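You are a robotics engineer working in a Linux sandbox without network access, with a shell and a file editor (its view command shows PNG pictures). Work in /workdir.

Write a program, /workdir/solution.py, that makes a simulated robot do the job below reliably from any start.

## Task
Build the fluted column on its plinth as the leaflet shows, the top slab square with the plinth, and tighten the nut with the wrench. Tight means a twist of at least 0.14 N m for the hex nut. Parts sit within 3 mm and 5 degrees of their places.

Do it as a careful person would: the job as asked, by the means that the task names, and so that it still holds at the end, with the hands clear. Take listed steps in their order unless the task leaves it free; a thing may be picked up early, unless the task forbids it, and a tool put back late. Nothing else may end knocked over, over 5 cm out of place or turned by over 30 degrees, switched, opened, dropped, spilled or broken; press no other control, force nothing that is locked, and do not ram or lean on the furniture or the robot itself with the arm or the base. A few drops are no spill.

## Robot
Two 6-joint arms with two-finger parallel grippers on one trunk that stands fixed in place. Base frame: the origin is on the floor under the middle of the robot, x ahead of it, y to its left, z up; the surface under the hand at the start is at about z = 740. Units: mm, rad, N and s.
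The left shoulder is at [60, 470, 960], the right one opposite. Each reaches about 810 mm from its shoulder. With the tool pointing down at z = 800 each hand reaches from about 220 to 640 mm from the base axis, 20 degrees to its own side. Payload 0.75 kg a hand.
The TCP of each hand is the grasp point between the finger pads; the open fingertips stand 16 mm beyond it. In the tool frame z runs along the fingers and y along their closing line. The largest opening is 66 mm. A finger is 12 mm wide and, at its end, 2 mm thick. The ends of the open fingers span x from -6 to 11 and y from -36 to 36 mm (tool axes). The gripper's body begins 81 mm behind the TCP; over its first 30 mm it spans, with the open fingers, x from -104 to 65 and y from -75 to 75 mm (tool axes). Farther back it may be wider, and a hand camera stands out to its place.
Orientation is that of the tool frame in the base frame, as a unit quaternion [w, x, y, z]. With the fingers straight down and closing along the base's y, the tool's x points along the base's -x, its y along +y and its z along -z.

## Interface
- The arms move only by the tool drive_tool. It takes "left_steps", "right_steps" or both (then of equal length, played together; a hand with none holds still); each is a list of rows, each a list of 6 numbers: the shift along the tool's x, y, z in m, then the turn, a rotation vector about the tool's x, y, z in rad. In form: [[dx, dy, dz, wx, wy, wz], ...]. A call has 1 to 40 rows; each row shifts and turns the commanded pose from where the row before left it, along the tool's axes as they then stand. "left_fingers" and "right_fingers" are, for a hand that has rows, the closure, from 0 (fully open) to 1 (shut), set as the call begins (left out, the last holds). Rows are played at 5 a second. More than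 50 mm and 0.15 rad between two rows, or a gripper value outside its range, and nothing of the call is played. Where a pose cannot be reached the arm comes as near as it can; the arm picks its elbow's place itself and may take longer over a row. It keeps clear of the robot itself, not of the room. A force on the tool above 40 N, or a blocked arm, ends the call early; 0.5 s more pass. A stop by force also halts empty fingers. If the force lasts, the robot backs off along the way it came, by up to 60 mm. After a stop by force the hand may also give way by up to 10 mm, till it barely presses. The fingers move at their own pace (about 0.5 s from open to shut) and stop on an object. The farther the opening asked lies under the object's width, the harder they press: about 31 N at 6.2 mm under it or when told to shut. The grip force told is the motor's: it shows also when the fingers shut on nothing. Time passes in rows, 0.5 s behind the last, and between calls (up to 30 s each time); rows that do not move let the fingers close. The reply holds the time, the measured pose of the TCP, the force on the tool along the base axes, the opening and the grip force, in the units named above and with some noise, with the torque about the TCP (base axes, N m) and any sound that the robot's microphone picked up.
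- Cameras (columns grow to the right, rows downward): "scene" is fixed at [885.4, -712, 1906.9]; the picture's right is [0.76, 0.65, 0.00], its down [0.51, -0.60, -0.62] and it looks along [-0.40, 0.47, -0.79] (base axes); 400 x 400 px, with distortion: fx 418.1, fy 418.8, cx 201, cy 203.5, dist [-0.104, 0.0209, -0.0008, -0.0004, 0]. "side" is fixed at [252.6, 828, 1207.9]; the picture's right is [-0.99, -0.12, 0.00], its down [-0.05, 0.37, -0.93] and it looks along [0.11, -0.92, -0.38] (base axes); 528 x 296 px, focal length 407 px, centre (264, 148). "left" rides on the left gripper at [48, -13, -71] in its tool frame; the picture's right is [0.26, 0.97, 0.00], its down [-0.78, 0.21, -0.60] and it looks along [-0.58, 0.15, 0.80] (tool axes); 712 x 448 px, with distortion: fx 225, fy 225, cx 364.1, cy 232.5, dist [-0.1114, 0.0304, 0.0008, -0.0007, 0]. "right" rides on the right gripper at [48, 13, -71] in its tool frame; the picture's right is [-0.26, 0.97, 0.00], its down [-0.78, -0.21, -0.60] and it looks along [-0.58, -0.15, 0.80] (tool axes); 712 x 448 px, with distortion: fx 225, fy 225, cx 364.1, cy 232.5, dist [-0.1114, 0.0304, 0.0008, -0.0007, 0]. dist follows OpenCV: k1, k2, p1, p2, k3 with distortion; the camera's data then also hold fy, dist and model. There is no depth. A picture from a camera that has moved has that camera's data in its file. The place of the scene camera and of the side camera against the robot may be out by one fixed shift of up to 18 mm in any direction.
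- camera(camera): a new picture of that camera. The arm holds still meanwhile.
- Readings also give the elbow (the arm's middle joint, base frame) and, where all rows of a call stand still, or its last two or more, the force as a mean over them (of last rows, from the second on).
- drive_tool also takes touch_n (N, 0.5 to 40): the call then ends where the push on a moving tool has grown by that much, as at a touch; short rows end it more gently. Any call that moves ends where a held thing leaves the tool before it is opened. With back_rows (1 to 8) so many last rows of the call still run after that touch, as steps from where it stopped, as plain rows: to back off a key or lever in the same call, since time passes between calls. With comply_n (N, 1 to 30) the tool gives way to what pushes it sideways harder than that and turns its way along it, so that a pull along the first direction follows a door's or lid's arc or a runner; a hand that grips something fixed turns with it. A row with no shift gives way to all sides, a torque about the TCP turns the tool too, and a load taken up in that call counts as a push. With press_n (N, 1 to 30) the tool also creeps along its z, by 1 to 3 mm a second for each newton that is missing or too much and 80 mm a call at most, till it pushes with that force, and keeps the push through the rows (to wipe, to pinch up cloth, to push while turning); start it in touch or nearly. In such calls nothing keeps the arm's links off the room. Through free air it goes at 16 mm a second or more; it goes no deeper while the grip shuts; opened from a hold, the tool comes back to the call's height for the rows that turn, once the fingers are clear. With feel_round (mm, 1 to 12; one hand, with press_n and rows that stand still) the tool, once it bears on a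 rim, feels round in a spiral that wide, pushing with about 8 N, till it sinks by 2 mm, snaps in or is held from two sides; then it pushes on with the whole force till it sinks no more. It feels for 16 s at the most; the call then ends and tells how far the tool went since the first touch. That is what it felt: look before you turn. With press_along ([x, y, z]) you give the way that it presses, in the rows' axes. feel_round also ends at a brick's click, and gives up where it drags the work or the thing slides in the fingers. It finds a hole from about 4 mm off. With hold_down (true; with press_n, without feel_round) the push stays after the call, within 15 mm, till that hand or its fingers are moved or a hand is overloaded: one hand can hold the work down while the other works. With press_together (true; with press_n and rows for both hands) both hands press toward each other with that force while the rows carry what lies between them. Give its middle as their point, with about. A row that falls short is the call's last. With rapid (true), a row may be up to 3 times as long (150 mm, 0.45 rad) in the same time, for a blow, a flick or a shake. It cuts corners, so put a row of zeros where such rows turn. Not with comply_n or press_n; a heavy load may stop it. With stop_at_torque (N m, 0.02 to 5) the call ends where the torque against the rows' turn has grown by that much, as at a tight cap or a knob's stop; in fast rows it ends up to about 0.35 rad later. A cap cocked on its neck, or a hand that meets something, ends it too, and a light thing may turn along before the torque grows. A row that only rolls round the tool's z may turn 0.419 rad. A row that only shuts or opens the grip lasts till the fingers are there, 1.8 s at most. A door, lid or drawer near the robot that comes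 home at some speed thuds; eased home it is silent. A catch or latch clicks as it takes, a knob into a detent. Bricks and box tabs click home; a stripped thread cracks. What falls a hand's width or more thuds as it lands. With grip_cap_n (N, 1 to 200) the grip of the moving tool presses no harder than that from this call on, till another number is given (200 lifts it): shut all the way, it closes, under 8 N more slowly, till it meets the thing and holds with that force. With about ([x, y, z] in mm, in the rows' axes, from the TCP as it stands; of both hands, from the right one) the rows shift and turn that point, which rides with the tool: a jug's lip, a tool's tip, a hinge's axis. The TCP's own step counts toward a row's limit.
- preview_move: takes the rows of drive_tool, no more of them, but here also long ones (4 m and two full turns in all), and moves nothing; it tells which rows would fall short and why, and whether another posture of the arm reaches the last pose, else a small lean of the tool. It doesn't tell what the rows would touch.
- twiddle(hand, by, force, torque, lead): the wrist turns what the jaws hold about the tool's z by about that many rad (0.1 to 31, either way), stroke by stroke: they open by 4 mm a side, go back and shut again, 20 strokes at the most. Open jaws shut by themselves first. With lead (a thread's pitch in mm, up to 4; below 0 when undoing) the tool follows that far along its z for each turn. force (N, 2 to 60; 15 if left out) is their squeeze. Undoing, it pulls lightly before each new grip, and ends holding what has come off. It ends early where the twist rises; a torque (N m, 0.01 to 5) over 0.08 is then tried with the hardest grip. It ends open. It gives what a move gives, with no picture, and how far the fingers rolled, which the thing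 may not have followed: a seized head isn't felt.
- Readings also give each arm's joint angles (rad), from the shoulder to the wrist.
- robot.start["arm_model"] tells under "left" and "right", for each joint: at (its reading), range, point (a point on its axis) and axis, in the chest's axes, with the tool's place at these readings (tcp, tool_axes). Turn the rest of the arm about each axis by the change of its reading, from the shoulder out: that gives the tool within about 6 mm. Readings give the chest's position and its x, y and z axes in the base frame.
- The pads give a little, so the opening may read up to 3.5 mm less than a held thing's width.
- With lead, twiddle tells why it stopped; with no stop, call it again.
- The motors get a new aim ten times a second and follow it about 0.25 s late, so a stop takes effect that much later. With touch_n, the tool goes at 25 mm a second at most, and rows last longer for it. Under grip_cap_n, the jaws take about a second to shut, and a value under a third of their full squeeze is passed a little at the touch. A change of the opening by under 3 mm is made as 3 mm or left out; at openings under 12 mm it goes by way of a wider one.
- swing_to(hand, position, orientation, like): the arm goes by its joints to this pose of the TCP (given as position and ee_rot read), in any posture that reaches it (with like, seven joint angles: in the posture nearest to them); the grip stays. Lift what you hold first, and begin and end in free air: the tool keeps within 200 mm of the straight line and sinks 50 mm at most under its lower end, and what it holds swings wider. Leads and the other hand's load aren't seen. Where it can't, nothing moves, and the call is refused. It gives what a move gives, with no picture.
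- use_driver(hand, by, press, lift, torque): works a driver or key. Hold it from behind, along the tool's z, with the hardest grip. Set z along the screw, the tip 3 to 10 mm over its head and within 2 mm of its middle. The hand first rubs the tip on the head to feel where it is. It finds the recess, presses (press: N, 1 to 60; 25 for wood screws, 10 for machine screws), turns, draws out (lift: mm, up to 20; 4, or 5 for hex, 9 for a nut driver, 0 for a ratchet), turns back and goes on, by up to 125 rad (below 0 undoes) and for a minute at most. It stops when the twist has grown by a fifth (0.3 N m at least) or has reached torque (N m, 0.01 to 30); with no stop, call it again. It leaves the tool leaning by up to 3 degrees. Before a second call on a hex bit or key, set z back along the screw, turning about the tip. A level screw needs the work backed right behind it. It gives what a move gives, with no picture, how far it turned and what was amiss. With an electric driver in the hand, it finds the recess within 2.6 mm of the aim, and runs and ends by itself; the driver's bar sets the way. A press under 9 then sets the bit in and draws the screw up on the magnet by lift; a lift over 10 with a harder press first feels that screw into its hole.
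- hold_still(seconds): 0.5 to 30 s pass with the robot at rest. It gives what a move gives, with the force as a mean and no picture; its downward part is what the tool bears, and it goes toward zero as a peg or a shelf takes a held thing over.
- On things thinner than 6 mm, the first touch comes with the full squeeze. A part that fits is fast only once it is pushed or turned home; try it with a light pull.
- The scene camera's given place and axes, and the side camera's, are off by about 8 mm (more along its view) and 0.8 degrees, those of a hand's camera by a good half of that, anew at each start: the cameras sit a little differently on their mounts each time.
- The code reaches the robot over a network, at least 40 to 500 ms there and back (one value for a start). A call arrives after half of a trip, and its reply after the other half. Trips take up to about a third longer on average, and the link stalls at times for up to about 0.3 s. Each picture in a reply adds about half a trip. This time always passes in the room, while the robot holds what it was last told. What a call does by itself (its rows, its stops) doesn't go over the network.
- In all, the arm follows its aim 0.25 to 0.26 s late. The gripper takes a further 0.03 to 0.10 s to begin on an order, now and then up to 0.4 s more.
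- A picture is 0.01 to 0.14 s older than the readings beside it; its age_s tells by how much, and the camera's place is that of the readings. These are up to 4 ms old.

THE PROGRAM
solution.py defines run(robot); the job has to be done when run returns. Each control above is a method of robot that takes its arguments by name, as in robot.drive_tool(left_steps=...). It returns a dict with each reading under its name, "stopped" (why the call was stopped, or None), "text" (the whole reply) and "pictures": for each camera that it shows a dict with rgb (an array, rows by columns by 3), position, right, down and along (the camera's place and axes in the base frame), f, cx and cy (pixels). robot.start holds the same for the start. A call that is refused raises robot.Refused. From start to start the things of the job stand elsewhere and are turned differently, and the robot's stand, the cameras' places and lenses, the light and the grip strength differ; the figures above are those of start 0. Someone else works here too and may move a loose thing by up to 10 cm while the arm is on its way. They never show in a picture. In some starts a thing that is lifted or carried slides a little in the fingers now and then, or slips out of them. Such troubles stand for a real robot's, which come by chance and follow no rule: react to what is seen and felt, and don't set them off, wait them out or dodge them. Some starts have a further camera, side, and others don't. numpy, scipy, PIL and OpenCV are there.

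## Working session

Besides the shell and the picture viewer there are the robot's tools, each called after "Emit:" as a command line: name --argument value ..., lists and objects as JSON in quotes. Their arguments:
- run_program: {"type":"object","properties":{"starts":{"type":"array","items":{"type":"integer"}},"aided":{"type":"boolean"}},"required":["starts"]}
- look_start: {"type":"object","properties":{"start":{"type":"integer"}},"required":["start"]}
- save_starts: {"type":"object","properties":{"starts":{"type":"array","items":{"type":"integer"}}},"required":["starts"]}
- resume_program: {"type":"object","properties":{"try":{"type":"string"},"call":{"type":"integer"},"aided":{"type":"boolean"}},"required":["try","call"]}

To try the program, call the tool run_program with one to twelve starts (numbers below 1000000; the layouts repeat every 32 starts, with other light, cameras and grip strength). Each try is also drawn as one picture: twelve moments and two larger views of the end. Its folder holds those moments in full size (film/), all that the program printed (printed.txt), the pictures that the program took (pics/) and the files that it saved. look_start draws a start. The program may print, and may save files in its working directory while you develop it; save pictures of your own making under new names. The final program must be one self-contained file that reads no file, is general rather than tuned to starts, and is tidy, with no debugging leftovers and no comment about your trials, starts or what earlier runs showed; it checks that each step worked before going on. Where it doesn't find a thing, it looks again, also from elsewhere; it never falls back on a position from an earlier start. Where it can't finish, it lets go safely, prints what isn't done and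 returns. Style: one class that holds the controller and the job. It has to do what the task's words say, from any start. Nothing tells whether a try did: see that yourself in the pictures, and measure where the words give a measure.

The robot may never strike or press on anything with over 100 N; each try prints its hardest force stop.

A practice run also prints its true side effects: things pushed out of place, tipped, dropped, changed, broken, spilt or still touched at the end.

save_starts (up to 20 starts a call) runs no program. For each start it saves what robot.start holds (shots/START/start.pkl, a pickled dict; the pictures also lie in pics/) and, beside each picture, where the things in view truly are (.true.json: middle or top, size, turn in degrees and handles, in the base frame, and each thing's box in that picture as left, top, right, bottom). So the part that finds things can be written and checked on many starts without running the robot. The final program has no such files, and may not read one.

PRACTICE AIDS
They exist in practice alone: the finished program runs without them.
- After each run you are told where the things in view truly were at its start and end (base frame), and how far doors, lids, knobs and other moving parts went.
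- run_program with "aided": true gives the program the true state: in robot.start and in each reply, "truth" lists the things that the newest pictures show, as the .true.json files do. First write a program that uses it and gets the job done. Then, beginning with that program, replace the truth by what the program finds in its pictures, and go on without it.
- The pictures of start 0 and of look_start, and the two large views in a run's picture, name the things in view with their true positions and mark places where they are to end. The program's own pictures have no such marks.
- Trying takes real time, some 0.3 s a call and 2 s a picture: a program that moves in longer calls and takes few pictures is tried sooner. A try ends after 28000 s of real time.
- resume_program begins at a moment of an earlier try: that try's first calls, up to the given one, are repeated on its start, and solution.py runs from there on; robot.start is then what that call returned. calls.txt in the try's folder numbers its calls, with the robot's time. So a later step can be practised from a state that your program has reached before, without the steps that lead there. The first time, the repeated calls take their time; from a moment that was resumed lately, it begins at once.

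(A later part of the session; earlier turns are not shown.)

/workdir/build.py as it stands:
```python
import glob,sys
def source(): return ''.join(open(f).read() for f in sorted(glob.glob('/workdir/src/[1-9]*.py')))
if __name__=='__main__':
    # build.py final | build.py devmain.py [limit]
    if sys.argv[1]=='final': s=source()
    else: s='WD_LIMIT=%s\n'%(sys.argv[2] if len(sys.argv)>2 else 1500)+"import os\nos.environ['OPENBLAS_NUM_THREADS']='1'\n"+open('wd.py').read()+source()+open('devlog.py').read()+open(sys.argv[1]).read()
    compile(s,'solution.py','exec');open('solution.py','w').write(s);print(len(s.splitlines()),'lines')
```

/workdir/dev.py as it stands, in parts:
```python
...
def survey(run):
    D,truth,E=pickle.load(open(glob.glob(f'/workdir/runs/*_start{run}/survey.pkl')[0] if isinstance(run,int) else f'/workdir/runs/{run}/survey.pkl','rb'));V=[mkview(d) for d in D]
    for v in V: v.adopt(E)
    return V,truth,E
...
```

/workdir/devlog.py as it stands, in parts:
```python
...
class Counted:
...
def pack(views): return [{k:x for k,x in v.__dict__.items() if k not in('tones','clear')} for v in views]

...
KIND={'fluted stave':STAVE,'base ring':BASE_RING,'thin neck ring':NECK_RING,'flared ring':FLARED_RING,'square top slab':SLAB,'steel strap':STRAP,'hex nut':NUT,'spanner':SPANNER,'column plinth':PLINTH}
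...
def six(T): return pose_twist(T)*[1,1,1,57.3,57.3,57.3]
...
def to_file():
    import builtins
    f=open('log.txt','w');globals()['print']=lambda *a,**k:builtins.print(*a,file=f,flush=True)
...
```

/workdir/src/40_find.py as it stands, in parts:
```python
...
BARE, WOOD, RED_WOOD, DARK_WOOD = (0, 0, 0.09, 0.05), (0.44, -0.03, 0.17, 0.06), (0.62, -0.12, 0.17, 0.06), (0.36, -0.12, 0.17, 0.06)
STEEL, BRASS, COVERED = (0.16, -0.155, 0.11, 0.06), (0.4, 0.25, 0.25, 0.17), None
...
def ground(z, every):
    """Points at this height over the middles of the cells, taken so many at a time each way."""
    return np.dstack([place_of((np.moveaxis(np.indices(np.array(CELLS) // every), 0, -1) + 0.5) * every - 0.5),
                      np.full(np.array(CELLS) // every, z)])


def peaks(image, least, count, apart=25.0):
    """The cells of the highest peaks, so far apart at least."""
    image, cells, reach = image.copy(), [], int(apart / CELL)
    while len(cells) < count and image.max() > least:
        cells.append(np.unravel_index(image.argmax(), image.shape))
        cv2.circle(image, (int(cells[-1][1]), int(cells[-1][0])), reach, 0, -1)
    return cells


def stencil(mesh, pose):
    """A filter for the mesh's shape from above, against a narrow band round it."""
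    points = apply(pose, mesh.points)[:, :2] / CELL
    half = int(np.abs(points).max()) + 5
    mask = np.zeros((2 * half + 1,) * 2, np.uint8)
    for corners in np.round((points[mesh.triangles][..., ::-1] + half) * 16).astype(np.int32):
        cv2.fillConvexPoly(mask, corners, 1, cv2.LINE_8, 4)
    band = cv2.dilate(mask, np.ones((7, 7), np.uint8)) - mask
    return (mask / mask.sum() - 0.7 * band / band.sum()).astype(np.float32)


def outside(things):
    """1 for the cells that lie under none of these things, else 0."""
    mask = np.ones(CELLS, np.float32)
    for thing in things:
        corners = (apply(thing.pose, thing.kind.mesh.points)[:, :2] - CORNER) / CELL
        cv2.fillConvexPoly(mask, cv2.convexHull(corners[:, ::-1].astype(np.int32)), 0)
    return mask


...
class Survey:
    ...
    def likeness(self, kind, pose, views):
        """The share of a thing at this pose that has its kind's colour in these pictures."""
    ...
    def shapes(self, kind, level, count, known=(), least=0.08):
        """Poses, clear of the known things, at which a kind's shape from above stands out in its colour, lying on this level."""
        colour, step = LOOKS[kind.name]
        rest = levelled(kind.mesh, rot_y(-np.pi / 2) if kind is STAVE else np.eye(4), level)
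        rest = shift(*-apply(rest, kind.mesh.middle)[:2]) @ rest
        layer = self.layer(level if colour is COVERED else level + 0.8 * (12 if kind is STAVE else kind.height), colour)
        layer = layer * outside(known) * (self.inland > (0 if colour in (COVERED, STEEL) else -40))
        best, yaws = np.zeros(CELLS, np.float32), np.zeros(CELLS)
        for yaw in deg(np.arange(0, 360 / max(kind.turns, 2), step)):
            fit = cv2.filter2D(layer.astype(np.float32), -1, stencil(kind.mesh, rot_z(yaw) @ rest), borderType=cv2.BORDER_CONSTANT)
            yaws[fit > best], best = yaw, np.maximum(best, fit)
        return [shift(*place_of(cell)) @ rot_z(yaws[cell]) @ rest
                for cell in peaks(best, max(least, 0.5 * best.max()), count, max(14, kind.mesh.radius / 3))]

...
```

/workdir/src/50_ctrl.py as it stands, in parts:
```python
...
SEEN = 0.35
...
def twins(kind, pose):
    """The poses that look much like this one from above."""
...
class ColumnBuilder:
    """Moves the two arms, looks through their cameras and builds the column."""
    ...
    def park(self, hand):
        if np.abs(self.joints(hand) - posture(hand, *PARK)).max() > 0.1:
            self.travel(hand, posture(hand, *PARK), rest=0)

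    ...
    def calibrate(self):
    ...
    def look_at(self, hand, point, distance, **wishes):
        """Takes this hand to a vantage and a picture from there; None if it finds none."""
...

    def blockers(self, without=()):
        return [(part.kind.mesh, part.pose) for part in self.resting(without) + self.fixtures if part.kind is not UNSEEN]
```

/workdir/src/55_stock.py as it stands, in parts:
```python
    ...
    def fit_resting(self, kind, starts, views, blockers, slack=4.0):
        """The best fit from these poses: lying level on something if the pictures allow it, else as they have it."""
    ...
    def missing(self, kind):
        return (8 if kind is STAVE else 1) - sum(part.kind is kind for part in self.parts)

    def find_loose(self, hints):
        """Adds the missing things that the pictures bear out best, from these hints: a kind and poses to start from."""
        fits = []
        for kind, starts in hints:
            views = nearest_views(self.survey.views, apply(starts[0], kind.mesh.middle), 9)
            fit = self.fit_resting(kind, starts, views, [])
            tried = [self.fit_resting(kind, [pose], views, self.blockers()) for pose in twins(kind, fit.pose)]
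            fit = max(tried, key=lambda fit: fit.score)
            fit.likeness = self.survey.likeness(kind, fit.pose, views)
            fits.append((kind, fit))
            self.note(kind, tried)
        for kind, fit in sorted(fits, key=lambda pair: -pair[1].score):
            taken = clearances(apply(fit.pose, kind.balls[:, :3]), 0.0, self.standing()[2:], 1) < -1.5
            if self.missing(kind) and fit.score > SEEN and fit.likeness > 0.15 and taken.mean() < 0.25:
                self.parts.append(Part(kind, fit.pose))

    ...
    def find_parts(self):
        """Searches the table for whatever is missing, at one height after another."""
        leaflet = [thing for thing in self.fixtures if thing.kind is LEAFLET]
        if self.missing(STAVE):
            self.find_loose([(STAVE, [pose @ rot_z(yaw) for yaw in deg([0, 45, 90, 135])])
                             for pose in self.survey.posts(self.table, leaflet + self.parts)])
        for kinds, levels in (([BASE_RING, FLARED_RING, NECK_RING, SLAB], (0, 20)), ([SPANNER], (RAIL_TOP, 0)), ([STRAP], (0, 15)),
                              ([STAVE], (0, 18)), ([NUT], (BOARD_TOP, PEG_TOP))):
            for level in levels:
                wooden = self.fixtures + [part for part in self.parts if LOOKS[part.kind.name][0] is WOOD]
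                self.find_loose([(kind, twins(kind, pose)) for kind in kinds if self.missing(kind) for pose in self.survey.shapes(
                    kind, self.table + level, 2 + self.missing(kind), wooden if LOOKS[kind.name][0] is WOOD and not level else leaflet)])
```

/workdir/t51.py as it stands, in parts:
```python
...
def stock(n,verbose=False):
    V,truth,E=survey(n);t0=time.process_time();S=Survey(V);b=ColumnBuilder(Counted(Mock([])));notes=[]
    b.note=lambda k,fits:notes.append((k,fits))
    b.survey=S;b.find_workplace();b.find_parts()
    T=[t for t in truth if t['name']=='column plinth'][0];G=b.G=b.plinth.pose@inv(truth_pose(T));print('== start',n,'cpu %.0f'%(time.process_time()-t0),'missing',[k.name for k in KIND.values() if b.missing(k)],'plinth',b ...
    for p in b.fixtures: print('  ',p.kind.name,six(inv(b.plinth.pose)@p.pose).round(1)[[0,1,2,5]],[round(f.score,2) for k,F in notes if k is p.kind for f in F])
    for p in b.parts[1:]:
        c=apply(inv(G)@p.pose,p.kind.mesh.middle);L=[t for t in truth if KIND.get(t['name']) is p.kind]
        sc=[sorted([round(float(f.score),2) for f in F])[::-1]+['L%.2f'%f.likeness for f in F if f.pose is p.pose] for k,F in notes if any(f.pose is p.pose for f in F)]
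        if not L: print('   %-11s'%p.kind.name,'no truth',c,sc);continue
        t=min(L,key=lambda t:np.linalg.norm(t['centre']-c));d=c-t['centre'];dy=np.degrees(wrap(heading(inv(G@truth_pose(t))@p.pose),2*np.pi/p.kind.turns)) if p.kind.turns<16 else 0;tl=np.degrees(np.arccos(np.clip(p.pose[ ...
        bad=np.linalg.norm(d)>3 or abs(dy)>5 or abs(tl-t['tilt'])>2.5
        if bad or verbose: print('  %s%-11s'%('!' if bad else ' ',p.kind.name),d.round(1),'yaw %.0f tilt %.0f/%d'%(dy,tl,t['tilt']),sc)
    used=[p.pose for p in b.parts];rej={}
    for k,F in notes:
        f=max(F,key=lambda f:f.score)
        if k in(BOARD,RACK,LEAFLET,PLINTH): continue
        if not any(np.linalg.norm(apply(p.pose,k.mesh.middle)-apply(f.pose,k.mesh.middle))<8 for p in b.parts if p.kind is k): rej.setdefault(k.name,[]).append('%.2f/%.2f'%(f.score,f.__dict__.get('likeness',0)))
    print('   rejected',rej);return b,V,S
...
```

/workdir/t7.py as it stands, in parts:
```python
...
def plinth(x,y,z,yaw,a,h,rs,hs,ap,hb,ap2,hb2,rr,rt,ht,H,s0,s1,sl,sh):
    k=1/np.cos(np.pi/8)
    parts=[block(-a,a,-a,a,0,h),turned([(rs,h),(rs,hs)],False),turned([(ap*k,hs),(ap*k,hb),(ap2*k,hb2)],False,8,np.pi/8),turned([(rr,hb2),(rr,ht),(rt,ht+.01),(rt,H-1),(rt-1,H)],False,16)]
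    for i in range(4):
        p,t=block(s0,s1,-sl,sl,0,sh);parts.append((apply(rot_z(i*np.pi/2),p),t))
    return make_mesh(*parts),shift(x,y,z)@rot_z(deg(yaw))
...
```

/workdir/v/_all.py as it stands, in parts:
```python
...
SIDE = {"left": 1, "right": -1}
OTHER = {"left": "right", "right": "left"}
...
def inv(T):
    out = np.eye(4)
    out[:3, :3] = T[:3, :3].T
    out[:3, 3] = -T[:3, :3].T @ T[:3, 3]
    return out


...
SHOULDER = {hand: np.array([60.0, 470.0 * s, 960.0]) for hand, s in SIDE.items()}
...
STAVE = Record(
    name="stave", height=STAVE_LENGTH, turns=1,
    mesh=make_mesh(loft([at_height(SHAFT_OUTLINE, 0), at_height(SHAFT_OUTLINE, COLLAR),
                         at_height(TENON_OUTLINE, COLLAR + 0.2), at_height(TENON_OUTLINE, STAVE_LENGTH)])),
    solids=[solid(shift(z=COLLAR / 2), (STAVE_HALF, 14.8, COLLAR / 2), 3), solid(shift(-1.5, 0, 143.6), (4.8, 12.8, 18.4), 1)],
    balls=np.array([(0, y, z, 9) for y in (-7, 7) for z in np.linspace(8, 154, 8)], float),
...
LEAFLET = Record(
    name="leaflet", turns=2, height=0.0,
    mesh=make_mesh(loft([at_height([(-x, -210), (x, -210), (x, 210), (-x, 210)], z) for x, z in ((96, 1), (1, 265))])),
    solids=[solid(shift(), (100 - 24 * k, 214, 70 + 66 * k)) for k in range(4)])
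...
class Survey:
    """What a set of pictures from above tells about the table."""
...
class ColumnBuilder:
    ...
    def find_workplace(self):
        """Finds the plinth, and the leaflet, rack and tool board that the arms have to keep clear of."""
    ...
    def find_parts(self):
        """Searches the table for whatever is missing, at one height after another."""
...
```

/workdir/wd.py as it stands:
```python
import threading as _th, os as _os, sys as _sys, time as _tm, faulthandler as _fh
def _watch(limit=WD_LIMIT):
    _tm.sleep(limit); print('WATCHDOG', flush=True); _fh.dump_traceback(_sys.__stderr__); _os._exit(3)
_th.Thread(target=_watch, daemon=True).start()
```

```bash
cd /workdir; sed -i 's/self.standing()\[2:\], 1) < -1.5/self.standing()[2:], 1) < -2.5/' src/55_stock.py
python3 - <<'EOF'
p='/workdir/t51.py';s=open(p).read()
s=s.replace("append('%.2f/%.2f'%(f.score,f.__dict__.get('likeness',0)))","append('%.2f/%.2f n%d %s'%(f.score,f.__dict__.get('likeness',0),f.count,six(inv(b.plinth.pose)@f.pose).round().astype(int)) if f.score>.45 else '%.2f'%f.score)")
s=s.replace("['L%.2f'%f.likeness for","['L%.2f n%d'%(f.likeness,f.count) for").replace("[round(f.score,2) for k,F","[round(float(f.score),2) for k,F")
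s+="\n    import resource;print('rss',resource.getrusage(resource.RUSAGE_SELF).ru_maxrss//1000)\n"
open(p,'w').write(s)
EOF
(V=1 python3 t51.py 0 4 51 63 > o1.txt &  V=1 python3 t51.py 38 39 45 52 > o2.txt; wait); cat o1.txt o2.txt | grep -v "   stave \| ring \|slab "; grep rejected o1.txt o2.txt
```

```text
== start 0 cpu 12 missing [] plinth [413.98  -7.05 739.39] 0.3
   leaflet [ 283.3 -260.8    0.6  171.7] []
   rack [-29.9 239.8   0.1   0. ] [0.75, 0.52]
   tool board [-154.9   30.2   -0.2    0.1] [0.56, 0.43, 0.31, 0.43]
  !spanner     [ 629.9 -566.5  -12.1] yaw 3 tilt 41/2 [[0.61, 0.61, 'L0.41 n240']]
   strap       [0.2 0.2 1.2] yaw -0 tilt 0/0 [[0.78, 'L0.94 n384']]
  !nut         [ 0.8 -0.7 -4.8] yaw -17 tilt 0/0 [[0.56, 'L0.51 n144']]
   rejected {'base ring': ['0.40'], 'flared ring': ['0.44'], 'spanner': ['0.56/0.64 n543 [-179  -25   17    0    0  -77]', '0.32'], 'strap': ['0.64/0.57 n126 [-124   78   -1    2    0   89]', '0.52/0.65 n105 [-125   26   -2   -5    3   92]']}
== start 4 cpu 12 missing ['spanner'] plinth [558.71 -63.02 737.77] -0.2
   leaflet [ 275.5 -134.8    2.3    0.2] []
   rack [-29.8 239.7   0.9  -0. ] [0.72, 0.49]
   tool board [-155.3   30.1    0.6   -0.1] [0.62, 0.44, 0.33, 0.48]
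   strap       [0.3 1.4 1.5] yaw -0 tilt 0/0 [[0.73, 'L0.71 n286']]
  !nut         [-0.4 -0.3  0.3] yaw 18 tilt 0/0 [[0.61, 'L0.44 n162']]
   rejected {'base ring': ['0.41'], 'flared ring': ['0.46/0.78 n747 [-150 -165   -6    8    6   -5]'], 'spanner': ['0.00', '0.00', '0.00', '0.00', '0.00', '0.00'], 'strap': ['0.00', '0.00']}
== start 51 cpu 14 missing [] plinth [513.9   -7.32 743.23] 0.5
   leaflet [ 290.5 -228.8   -3.3  175.5] []
   rack [-30.  240.7  -0.5  -0. ] [0.74, 0.49]
   tool board [-155.2   30.3   -1.4    0.3] [0.59, 0.41, 0.31, 0.44]
  !spanner     [ 374.7 -260.3  -15. ] yaw 176 tilt 0/2 [[0.55, 0.54, 'L0.62 n480']]
   strap       [0.1 0.4 0.6] yaw -1 tilt 10/11 [[0.79, 'L0.86 n367']]
  !nut         [ 0.9 -0.7 -2.5] yaw -26 tilt 29/0 [[0.67, 'L0.57 n155']]
   rejected {'base ring': ['0.43'], 'flared ring': ['0.49/0.77 n735 [ -86 -208    4    9    0    9]'], 'spanner': ['0.48/0.65 n573 [ 200 -172    1    0    0  -78]', '0.47/0.66 n597 [ 198 -205    0    0    0  -78]'], 'stave': ['0.60/0.69 n446 [-246 -214    6  -81  -61  -81]', '0.53/0.67 n500 [-222 -130    5   57  -76   57]']}
== start 63 cpu 14 missing [] plinth [471.27  44.59 742.27] 0.6
   leaflet [ 323.1 -191.5   -2.4  177.5] []
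   rack [-29.1 241.4   0.1  -0.1] [0.63, 0.4]
   tool board [-155.5   29.5   -0.4    0. ] [0.53, 0.4, 0.3, 0.4]
  !spanner     [ 623.  -569.9   -4.5] yaw -2 tilt 30/2 [[0.61, 0.6, 'L0.41 n232']]
   strap       [-0.2 -1.4  2.4] yaw 0 tilt 0/0 [[0.71, 'L0.86 n357']]
  !nut         [-1.8 -1.8 -0.2] yaw 27 tilt 0/0 [[0.54, 'L0.50 n168']]
   rejected {'stave': ['0.32', '0.52/0.86 n343 [ 40 108   7   4 -90   4]', '0.47/0.76 n466 [ -45  100    5 -125   -6 -125]'], 'base ring': ['0.40'], 'flared ring': ['0.47/0.77 n823 [-165 -184    5    2   -8   15]'], 'top slab': ['0.34'], 'spanner': ['0.48/0.77 n484 [ 226 -251    2    0    0  -79]', '0.50/0.79 n471 [ 227 -228    2    0    0  -79]']}
rss 318
== start 38 cpu 11 missing [] plinth [517.12  -9.39 739.95] 0.0
   leaflet [ 279. -262.    0.    2.] []
   rack [-30.  240.3   0.   -0. ] [0.75, 0.49]
   tool board [-154.9   30.1   -0.1   -0.1] [0.63, 0.45, 0.31, 0.49]
   spanner     [-1.6  0.7  0.9] yaw -1 tilt 0/2 [[0.56, 0.48, 'L0.69 n618']]
   strap       [-0.3 -0.4  1.8] yaw 0 tilt 0/0 [[0.81, 'L0.94 n376']]
  !nut         [-0.3  0.4 -0.2] yaw 26 tilt 32/0 [[0.6, 'L0.59 n171']]
   rejected {'base ring': ['0.39'], 'flared ring': ['0.44'], 'spanner': ['0.25', '0.60/0.73 n374 [ 183 -193    1    0    0  104]'], 'strap': ['0.00']}
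== start 39 cpu 12 missing [] plinth [414.52  -9.37 738.39] 0.2
   leaflet [ 311.2 -145.5    1.7    3.8] []
   rack [-30.3 239.3   0.3  -0. ] [0.79, 0.5]
   tool board [-155.1   29.7    1.2    0. ] [0.66, 0.46, 0.31, 0.47]
   spanner     no truth [233.22  39.85 761.67] [[0.62, 0.49, 'L0.59 n609']]
   strap       [-0.  -0.1  0.5] yaw 0 tilt 19/17 [[0.8, 'L0.83 n381']]
  !nut         [-0.7  0.2  1.3] yaw -9 tilt 0/2 [[0.59, 'L0.46 n183']]
   rejected {'base ring': ['0.36'], 'flared ring': ['0.52/0.74 n783 [-176 -163    5   -5   -1    1]'], 'spanner': ['0.59/0.35 n354 [ 450 -588   -3  -25   32  -73]', '0.58/0.38 n343 [ 446 -553   -1  -23   31  -73]'], 'strap': ['0.08', '0.11', '0.00', '0.39', '0.14']}
== start 45 cpu 12 missing [] plinth [466.25  39.19 736.52] -0.2
   leaflet [ 288.  -109.2    3.5    4.2] []
   rack [-30.3 240.    0.   -0. ] [0.79, 0.53]
   tool board [-155.    29.7    0.6    0.1] [0.6, 0.44, 0.34, 0.43]
   spanner     [-1.4 -0.2  1.8] yaw -1 tilt 0/2 [[0.66, 0.52, 'L0.68 n624']]
   strap       [ 0.5 -0.1  1.8] yaw -0 tilt 16/15 [[0.74, 'L0.93 n370']]
  !nut         [-0.9 -0.7  0.2] yaw -24 tilt 0/0 [[0.62, 'L0.55 n202']]
   rejected {'base ring': ['0.40'], 'flared ring': ['0.44'], 'spanner': ['0.40', '0.60/0.24 n439 [ 454 -590   -4  -24   30  -73]'], 'strap': ['0.55/0.66 n328 [-111  129   10  -12   11   81]', '0.01']}
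== start 52 cpu 11 missing [] plinth [ 467.22 -110.37  736.84] -0.5
   leaflet [ 250.3 -153.8    3.2    2.5] []
   rack [-29.7 237.9   1.5   0.2] [0.67, 0.43]
   tool board [-155.1   29.6    1.2   -0.2] [0.52, 0.4, 0.31, 0.42]
  !stave       [-0.8 -0.9  1.4] yaw -9 tilt 0/0 [[0.58, 0.51, 'L0.95 n526']]
   spanner     [-1.6  1.6  1.9] yaw -1 tilt 0/2 [[0.59, 0.51, 'L0.60 n603']]
   strap       [-0.6  1.   2. ] yaw -0 tilt 0/0 [[0.73, 'L0.90 n342']]
  !nut         [-1.1  1.9 -4. ] yaw 5 tilt 34/0 [[0.58, 'L0.52 n157']]
   rejected {'base ring': ['0.40'], 'flared ring': ['0.46/0.77 n884 [-171 -170    4    6    8   12]'], 'spanner': ['0.00', '0.00']}
rss 315
o1.txt:   rejected {'base ring': ['0.40'], 'flared ring': ['0.44'], 'spanner': ['0.56/0.64 n543 [-179  -25   17    0    0  -77]', '0.32'], 'strap': ['0.64/0.57 n126 [-124   78   -1    2    0   89]', '0.52/0.65 n105 [-125   26   -2   -5    3   92]']}
o1.txt:   rejected {'base ring': ['0.41'], 'flared ring': ['0.46/0.78 n747 [-150 -165   -6    8    6   -5]'], 'spanner': ['0.00', '0.00', '0.00', '0.00', '0.00', '0.00'], 'strap': ['0.00', '0.00']}
o1.txt:   rejected {'base ring': ['0.43'], 'flared ring': ['0.49/0.77 n735 [ -86 -208    4    9    0    9]'], 'spanner': ['0.48/0.65 n573 [ 200 -172    1    0    0  -78]', '0.47/0.66 n597 [ 198 -205    0    0    0  -78]'], 'stave': ['0.60/0.69 n446 [-246 -214    6  -81  -61  -81]', '0.53/0.67 n500 [-222 -130    5   57  -76   57]']}
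o1.txt:   rejected {'stave': ['0.32', '0.52/0.86 n343 [ 40 108   7   4 -90   4]', '0.47/0.76 n466 [ -45  100    5 -125   -6 -125]'], 'base ring': ['0.40'], 'flared ring': ['0.47/0.77 n823 [-165 -184    5    2   -8   15]'], 'top slab': ['0.34'], 'spanner': ['0.48/0.77 n484 [ 226 -251    2    0    0  -79]', '0.50/0.79 n471 [ 227 -228    2    0    0  -79]']}
o2.txt:   rejected {'base ring': ['0.39'], 'flared ring': ['0.44'], 'spanner': ['0.25', '0.60/0.73 n374 [ 183 -193    1    0    0  104]'], 'strap': ['0.00']}
o2.txt:   rejected {'base ring': ['0.36'], 'flared ring': ['0.52/0.74 n783 [-176 -163    5   -5   -1    1]'], 'spanner': ['0.59/0.35 n354 [ 450 -588   -3  -25   32  -73]', '0.58/0.38 n343 [ 446 -553   -1  -23   31  -73]'], 'strap': ['0.08', '0.11', '0.00', '0.39', '0.14']}
o2.txt:   rejected {'base ring': ['0.40'], 'flared ring': ['0.44'], 'spanner': ['0.40', '0.60/0.24 n439 [ 454 -590   -4  -24   30  -73]'], 'strap': ['0.55/0.66 n328 [-111  129   10  -12   11   81]', '0.01']}
o2.txt:   rejected {'base ring': ['0.40'], 'flared ring': ['0.46/0.77 n884 [-171 -170    4    6    8   12]'], 'spanner': ['0.00', '0.00']}
```

```bash
cd /workdir; python3 - <<'EOF'
p='/workdir/src/40_find.py';s=open(p).read()
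s=s.replace("""        layer = self.layer(level if colour is COVERED else level + 0.8 * (12 if kind is STAVE else kind.height), colour)
        layer = layer * outside(known) * (self.inland > (0 if colour in (COVERED, STEEL) else -40))
""","""        z = level if colour is COVERED else level + 0.8 * (12 if kind is STAVE else kind.height)
        layer = self.layer(z, colour) * outside(known) * (self.inland > (0 if colour in (COVERED, STEEL) else -40))
        if colour is not COVERED:
            layer = layer * WITHIN_REACH * (self.layer(z, BARE) < 0.3)
""")
s=s.replace('''def peaks(image''','''WITHIN_REACH = np.min([np.linalg.norm(ground(0, 1)[..., :2] - SHOULDER[hand][:2], axis=2) for hand in SIDE], 0) < 790


def peaks(image''')
s=s.replace("- 0.7 * band / band.sum()","- 0.85 * band / band.sum()")
open(p,'w').write(s)
p='/workdir/src/55_stock.py';s=open(p).read()
s=s.replace("""            fit = self.fit_resting(kind, starts, views, [])
            tried = [self.fit_resting(kind, [pose], views, self.blockers()) for pose in twins(kind, fit.pose)]
            fit = max(tried, key=lambda fit: fit.score)
            fit.likeness = self.survey.likeness(kind, fit.pose, views)
            fits.append((kind, fit))
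""","""            whole = self.fit_resting(kind, starts, views, [])
            tried = [self.fit_resting(kind, [pose], views, self.blockers()) for pose in twins(kind, whole.pose)]
            fit = max(tried, key=lambda fit: fit.score)
            fit.likeness = self.survey.likeness(kind, fit.pose, views)
            fit.score *= min(1.5 * fit.count / (whole.count + 1), 2.5 * fit.likeness, 1)
            fits.append((kind, fit))
""")
s=s.replace("fit.score > SEEN and fit.likeness > 0.15 and","fit.score > SEEN and")
open(p,'w').write(s)
EOF
(V=1 python3 t51.py 0 4 51 63 > o1.txt &  V=1 python3 t51.py 38 39 45 52 > o2.txt; wait); cat o1.txt o2.txt | grep -v "   stave \| ring \|slab \|leaflet\|rack\|board"
```

```text
== start 0 cpu 13 missing [] plinth [413.98  -7.04 739.38] 0.2
   spanner     [-1.7  0.4  1.5] yaw -1 tilt 0/2 [[0.56, 0.46, 'L0.64 n544']]
   strap       [ 0.2 -0.   1.2] yaw 0 tilt 0/0 [[0.78, 'L0.94 n384']]
  !nut         [ 0.7 -0.6 -4.7] yaw -12 tilt 0/0 [[0.54, 'L0.51 n138']]
   rejected {'base ring': ['0.40'], 'flared ring': ['0.45'], 'spanner': ['0.27', '0.40'], 'strap': ['0.21', '0.25']}
== start 4 cpu 13 missing [] plinth [558.72 -63.03 737.7 ] -0.3
   spanner     [-1.7  0.3  1.5] yaw -1 tilt 0/2 [[0.58, 0.48, 'L0.54 n485']]
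   strap       [0.6 1.1 1.6] yaw -0 tilt 0/0 [[0.73, 'L0.71 n286']]
  !nut         [-0.4 -0.4  0.4] yaw 17 tilt 0/0 [[0.61, 'L0.44 n159']]
   rejected {'base ring': ['0.41'], 'flared ring': ['0.46/0.78 n749 [-150 -165   -5    7    7  -25]'], 'spanner': ['0.66/0.00 n325 [ 185 -179   -1    0    0  103]', '0.54/0.00 n339 [ 193 -351   -1    0    0  -74]']}
== start 51 cpu 15 missing [] plinth [513.88  -7.4  743.29] 0.5
  !spanner     [ 382.2 -124.5  -15. ] yaw 176 tilt 0/2 [[0.49, 0.47, 'L0.56 n507']]
   strap       [0.2 0.6 0.5] yaw -1 tilt 10/11 [[0.79, 'L0.86 n365']]
  !nut         [ 0.4 -0.  -1.6] yaw 21 tilt 0/0 [[0.62, 'L0.59 n166']]
   rejected {'base ring': ['0.42'], 'flared ring': ['0.49/0.77 n727 [ -86 -208    3    9    2   -2]'], 'spanner': ['0.51/0.62 n507 [202 -46   0   0   0  99]', '0.60/0.63 n432 [ 196 -145    0    0    0   99]'], 'stave': ['0.60/0.69 n446 [-247 -213    6  -81  -61  -81]', '0.53/0.67 n500 [-222 -129    5   57  -76   57]']}
== start 63 cpu 17 missing [] plinth [471.27  44.59 742.26] 0.5
  !spanner     [ 404.6 -269.   -13.9] yaw -3 tilt 0/2 [[0.48, 0.47, 'L0.71 n491']]
   strap       [-0.2 -1.4  2.4] yaw 0 tilt 0/0 [[0.71, 'L0.86 n357']]
  !nut         [-1.8 -2.  -0.4] yaw -15 tilt 0/0 [[0.53, 'L0.49 n168']]
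   rejected {'stave': ['0.31', '0.53/0.89 n341 [ 38 108   7   4 -90   4]', '0.47/0.76 n466 [ -45  100    5 -125   -6 -125]'], 'base ring': ['0.40'], 'flared ring': ['0.47/0.77 n819 [-165 -184    5    0   -8   27]'], 'top slab': ['0.29'], 'spanner': ['0.48/0.77 n480 [ 225 -253    2    0    0  -79]', '0.49/0.79 n466 [ 228 -222    1    0    0  -79]']}
rss 318
== start 38 cpu 12 missing [] plinth [517.1   -9.47 740.01] 0.1
   spanner     [-1.5  1.1  0.8] yaw -1 tilt 0/2 [[0.57, 0.48, 'L0.70 n617']]
   strap       [-0.6 -0.3  1.8] yaw 0 tilt 0/0 [[0.81, 'L0.94 n376']]
  !nut         [-0.3  0.8 -0.7] yaw 21 tilt 31/0 [[0.59, 'L0.58 n169']]
   rejected {'base ring': ['0.40'], 'flared ring': ['0.46/0.69 n900 [-185 -207    5   -9   -6   15]'], 'spanner': ['0.60/0.00 n360 [ 192 -345    0    0    0  -74]', '0.29'], 'strap': ['0.51/0.67 n387 [  16 -196   17    0    0   60]']}
== start 39 cpu 13 missing [] plinth [414.49  -9.38 738.46] 0.3
   spanner     no truth [233.32  40.12 761.58] [[0.62, 0.51, 'L0.59 n609']]
   strap       [-0.2 -0.2  0.4] yaw 0 tilt 19/17 [[0.8, 'L0.83 n380']]
  !nut         [-0.8  0.5  1.2] yaw -10 tilt 0/2 [[0.59, 'L0.46 n183']]
   rejected {'base ring': ['0.36'], 'flared ring': ['0.52/0.74 n789 [-176 -162    5   -5    0   18]'], 'spanner': ['0.58/0.00 n322 [ 453 -568   -7  -22   33  -67]', '0.45'], 'strap': ['0.53/0.60 n319 [  63 -185    8   11  -13   71]', '0.47/0.39 n140 [-61   0   0   0   0  90]']}
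== start 45 cpu 13 missing [] plinth [466.27  39.18 736.49] -0.3
   spanner     [-1.4 -0.2  1.8] yaw -1 tilt 0/2 [[0.66, 0.52, 'L0.68 n624']]
   strap       [ 0.3 -0.1  2.2] yaw -0 tilt 15/15 [[0.78, 'L0.95 n349']]
  !nut         [-0.9 -1.5 -4.4] yaw 28 tilt 0/0 [[0.56, 'L0.43 n126']]
   rejected {'base ring': ['0.40'], 'flared ring': ['0.44'], 'spanner': ['0.39', '0.33'], 'strap': ['0.50/0.56 n306 [-110  136    8  -12   10   81]']}
== start 52 cpu 13 missing [] plinth [ 467.21 -110.39  736.86] -0.5
  !stave       [-0.8 -0.9  1.5] yaw -8 tilt 0/0 [[0.58, 0.51, 'L0.95 n513']]
   spanner     [-1.6  1.7  1.8] yaw -1 tilt 0/2 [[0.59, 0.52, 'L0.60 n602']]
   strap       [-0.6  1.   2. ] yaw -0 tilt 0/0 [[0.73, 'L0.90 n342']]
  !nut         [-0.9  0.8 -1.6] yaw 0 tilt 13/0 [[0.57, 'L0.53 n184']]
   rejected {'base ring': ['0.40'], 'flared ring': ['0.46/0.77 n887 [-171 -170    4    5    9    2]'], 'spanner': ['0.00', '0.00'], 'strap': ['0.00', '0.00']}
rss 317
```

```bash
cd /workdir; python3 - <<'EOF'
p='/workdir/src/40_find.py';s=open(p).read()
s=s.replace('''        cv2.fillConvexPoly(mask, cv2.convexHull(corners[:, ::-1].astype(np.int32)), 0)
''','''        outline = cv2.convexHull(corners[:, ::-1].astype(np.int32))
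        cv2.polylines(cv2.fillConvexPoly(mask, outline, 0), [outline], True, 0, 11 if thing.kind is LEAFLET else 1)
''')
open(p,'w').write(s)
p='/workdir/src/55_stock.py';s=open(p).read()
s=s.replace("2 + self.missing(kind), wooden","3 + self.missing(kind), wooden")
open(p,'w').write(s)
EOF
(V=1 python3 t51.py 0 4 51 63 > o1.txt &  V=1 python3 t51.py 38 39 45 52 > o2.txt; wait); cat o1.txt o2.txt | grep -v "   stave \| ring \|slab \|leaflet\|rack\|board"
```

```text
== start 0 cpu 14 missing [] plinth [413.98  -7.04 739.38] 0.2
   spanner     [-1.7  0.4  1.5] yaw -1 tilt 0/2 [[0.56, 0.46, 'L0.64 n544']]
   strap       [ 0.2 -0.   1.2] yaw 0 tilt 0/0 [[0.78, 'L0.94 n384']]
  !nut         [ 0.7 -0.6 -4.7] yaw -12 tilt 0/0 [[0.54, 'L0.51 n138']]
   rejected {'base ring': ['0.40'], 'flared ring': ['0.45'], 'spanner': ['0.27', '0.40', '0.16'], 'strap': ['0.21', '0.25', '0.07']}
== start 4 cpu 13 missing [] plinth [558.72 -63.03 737.7 ] -0.3
   spanner     [-1.7  0.3  1.5] yaw -1 tilt 0/2 [[0.58, 0.48, 'L0.54 n485']]
   strap       [0.6 1.1 1.6] yaw -0 tilt 0/0 [[0.73, 'L0.71 n286']]
  !nut         [-0.4 -0.4  0.4] yaw 17 tilt 0/0 [[0.61, 'L0.44 n159']]
   rejected {'base ring': ['0.41'], 'flared ring': ['0.46/0.78 n749 [-150 -165   -5    7    7  -25]'], 'spanner': ['0.36', '0.37', '0.44'], 'strap': ['0.35']}
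== start 51 cpu 16 missing [] plinth [513.88  -7.4  743.29] 0.5
   spanner     [-1.8  0.3 -0.3] yaw -1 tilt 0/2 [[0.66, 0.54, 'L0.62 n594']]
   strap       [0.2 0.6 0.5] yaw -1 tilt 10/11 [[0.79, 'L0.86 n365']]
  !nut         [ 0.4 -0.  -1.6] yaw 21 tilt 0/0 [[0.62, 'L0.59 n166']]
   rejected {'base ring': ['0.42'], 'flared ring': ['0.49/0.77 n727 [ -86 -208    3    9    2   -2]'], 'spanner': ['0.40', '0.33', '0.47/0.48 n608 [-180  -47   15    0    0  -77]'], 'strap': ['0.54/0.60 n337 [-119   44   10    6  -10   96]'], 'stave': ['0.60/0.69 n446 [-247 -213    6  -81  -61  -81]', '0.53/0.67 n500 [-222 -129    5   57  -76   57]', '0.60/0.69 n446 [-247 -213    6  -81  -61  -81]']}
== start 63 cpu 17 missing [] plinth [471.27  44.59 742.26] 0.5
   spanner     [-2.4  0.6  0.2] yaw -1 tilt 0/2 [[0.58, 0.48, 'L0.66 n662']]
   strap       [-0.2 -1.4  2.4] yaw 0 tilt 0/0 [[0.71, 'L0.86 n357']]
  !nut         [-1.8 -2.  -0.4] yaw -15 tilt 0/0 [[0.53, 'L0.49 n168']]
   rejected {'stave': ['0.31', '0.53/0.89 n341 [ 38 108   7   4 -90   4]', '0.47/0.76 n466 [ -45  100    5 -125   -6 -125]', '0.47/0.76 n466 [ -45  100    5 -125   -6 -125]'], 'base ring': ['0.40'], 'flared ring': ['0.47/0.77 n819 [-165 -184    5    0   -8   27]'], 'top slab': ['0.29'], 'spanner': ['0.45', '0.43', '0.42'], 'strap': ['0.34']}
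rss 317
== start 38 cpu 13 missing [] plinth [517.1   -9.47 740.01] 0.1
   spanner     [-1.5  1.1  0.8] yaw -1 tilt 0/2 [[0.57, 0.48, 'L0.70 n617']]
   strap       [-0.6 -0.3  1.8] yaw 0 tilt 0/0 [[0.81, 'L0.94 n376']]
  !nut         [-0.3  0.8 -0.7] yaw 21 tilt 31/0 [[0.59, 'L0.58 n169']]
   rejected {'base ring': ['0.40'], 'flared ring': ['0.46/0.69 n900 [-185 -207    5   -9   -6   15]'], 'spanner': ['0.29', '0.46/0.54 n609 [-182  145   17    0    0  103]', '0.45/0.57 n611 [-178  -43   10    7   -4  -77]'], 'strap': ['0.51/0.67 n387 [  16 -196   17    0    0   60]', '0.16']}
== start 39 cpu 13 missing [] plinth [414.49  -9.38 738.46] 0.3
   spanner     no truth [233.32  40.12 761.58] [[0.62, 0.51, 'L0.59 n609']]
   strap       [-0.2 -0.2  0.4] yaw 0 tilt 19/17 [[0.8, 'L0.83 n380']]
  !nut         [-0.8  0.5  1.2] yaw -10 tilt 0/2 [[0.59, 'L0.46 n183']]
   rejected {'base ring': ['0.36'], 'flared ring': ['0.52/0.74 n789 [-176 -162    5   -5    0   18]'], 'spanner': ['0.58/0.00 n322 [ 453 -568   -7  -22   33  -67]', '0.45', '0.56/0.00 n288 [ 428 -388   10   41   29  106]'], 'strap': ['0.53/0.60 n319 [  63 -185    8   11  -13   71]', '0.47/0.39 n140 [-61   0   0   0   0  90]']}
== start 45 cpu 13 missing [] plinth [466.27  39.18 736.49] -0.3
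   spanner     [-1.4 -0.2  1.8] yaw -1 tilt 0/2 [[0.66, 0.52, 'L0.68 n624']]
   strap       [ 0.3 -0.1  2.2] yaw -0 tilt 15/15 [[0.78, 'L0.95 n349']]
  !nut         [-0.9 -1.5 -4.4] yaw 28 tilt 0/0 [[0.56, 'L0.43 n126']]
   rejected {'base ring': ['0.40'], 'flared ring': ['0.44'], 'spanner': ['0.48/0.54 n626 [-179  -42   17    0    0  -77]', '0.50/0.60 n609 [-178  -10   18    0    0  -77]', '0.38'], 'strap': ['0.50/0.56 n306 [-110  136    8  -12   10   81]']}
== start 52 cpu 13 missing [] plinth [ 467.21 -110.39  736.86] -0.5
  !stave       [-0.8 -0.9  1.5] yaw -8 tilt 0/0 [[0.58, 0.51, 'L0.95 n513']]
   spanner     [-1.6  1.7  1.8] yaw -1 tilt 0/2 [[0.59, 0.52, 'L0.60 n602']]
   strap       [-0.6  1.   2. ] yaw -0 tilt 0/0 [[0.73, 'L0.90 n342']]
  !nut         [-0.9  0.8 -1.6] yaw 0 tilt 13/0 [[0.57, 'L0.53 n184']]
   rejected {'base ring': ['0.40'], 'flared ring': ['0.46/0.77 n887 [-171 -170    4    5    9    2]'], 'spanner': ['0.01', '0.00', '0.01'], 'strap': ['0.32']}
rss 321
```

```bash
cd /workdir; python3 - <<'EOF'
p='/workdir/src/50_ctrl.py';s=open(p).read()
s=s.replace('''    def blockers(self, without=()):''','''    def look_round(self, point, distance, count, elevation):
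        """So many pictures of a point from different sides, by the nearer hand as far as it can take them."""
        views = []
        for hand in sorted(SIDE, key=lambda hand: np.linalg.norm(SHOULDER[hand] - point)):
            for attempt in range(count - len(views)):
                self.park(OTHER[hand])
                views += filter(None, [self.look_at(hand, point, distance, elevation=elevation, unlike=[view.eye for view in views])])
        return views

    def blockers(self, without=()):''')
open(p,'w').write(s)
EOF
cat > x14.py <<'EOF'

def run(robot):
    r=Counted(robot);b=ColumnBuilder(r);to_file();seen={}
    pic=b.picture
    def picture(h):
        v=pic(h)
        for t in r.truth or []: seen[t['name'],tuple(t['centre'])]=t
        return v
    b.picture=picture
    try:
        V=b.calibrate();pickle.dump((pack(V),list(seen.values()),b.errors),open('survey.pkl','wb'));print('survey',r.n,r.t,time.process_time())
        b.survey=Survey(V);b.find_workplace();b.find_parts();b.survey.views=V=None;print('missing',[k.name for k in KIND.values() if b.missing(k)],time.process_time())
        T=[t for t in seen.values() if t['name']=='hex nut'][0]
        W=b.look_round(np.array(T['centre'],float),90,3,(40,70));print(len(W),r.n,r.t)
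        pickle.dump((pack(W),list(seen.values()),b.errors),open('close.pkl','wb'))
    except Exception: print(traceback.format_exc())
    import resource;print('rss',resource.getrusage(resource.RUSAGE_SELF).ru_maxrss//1000,'cpu',time.process_time())
EOF
python3 build.py x14.py 1500
```

```text
2085 lines
```

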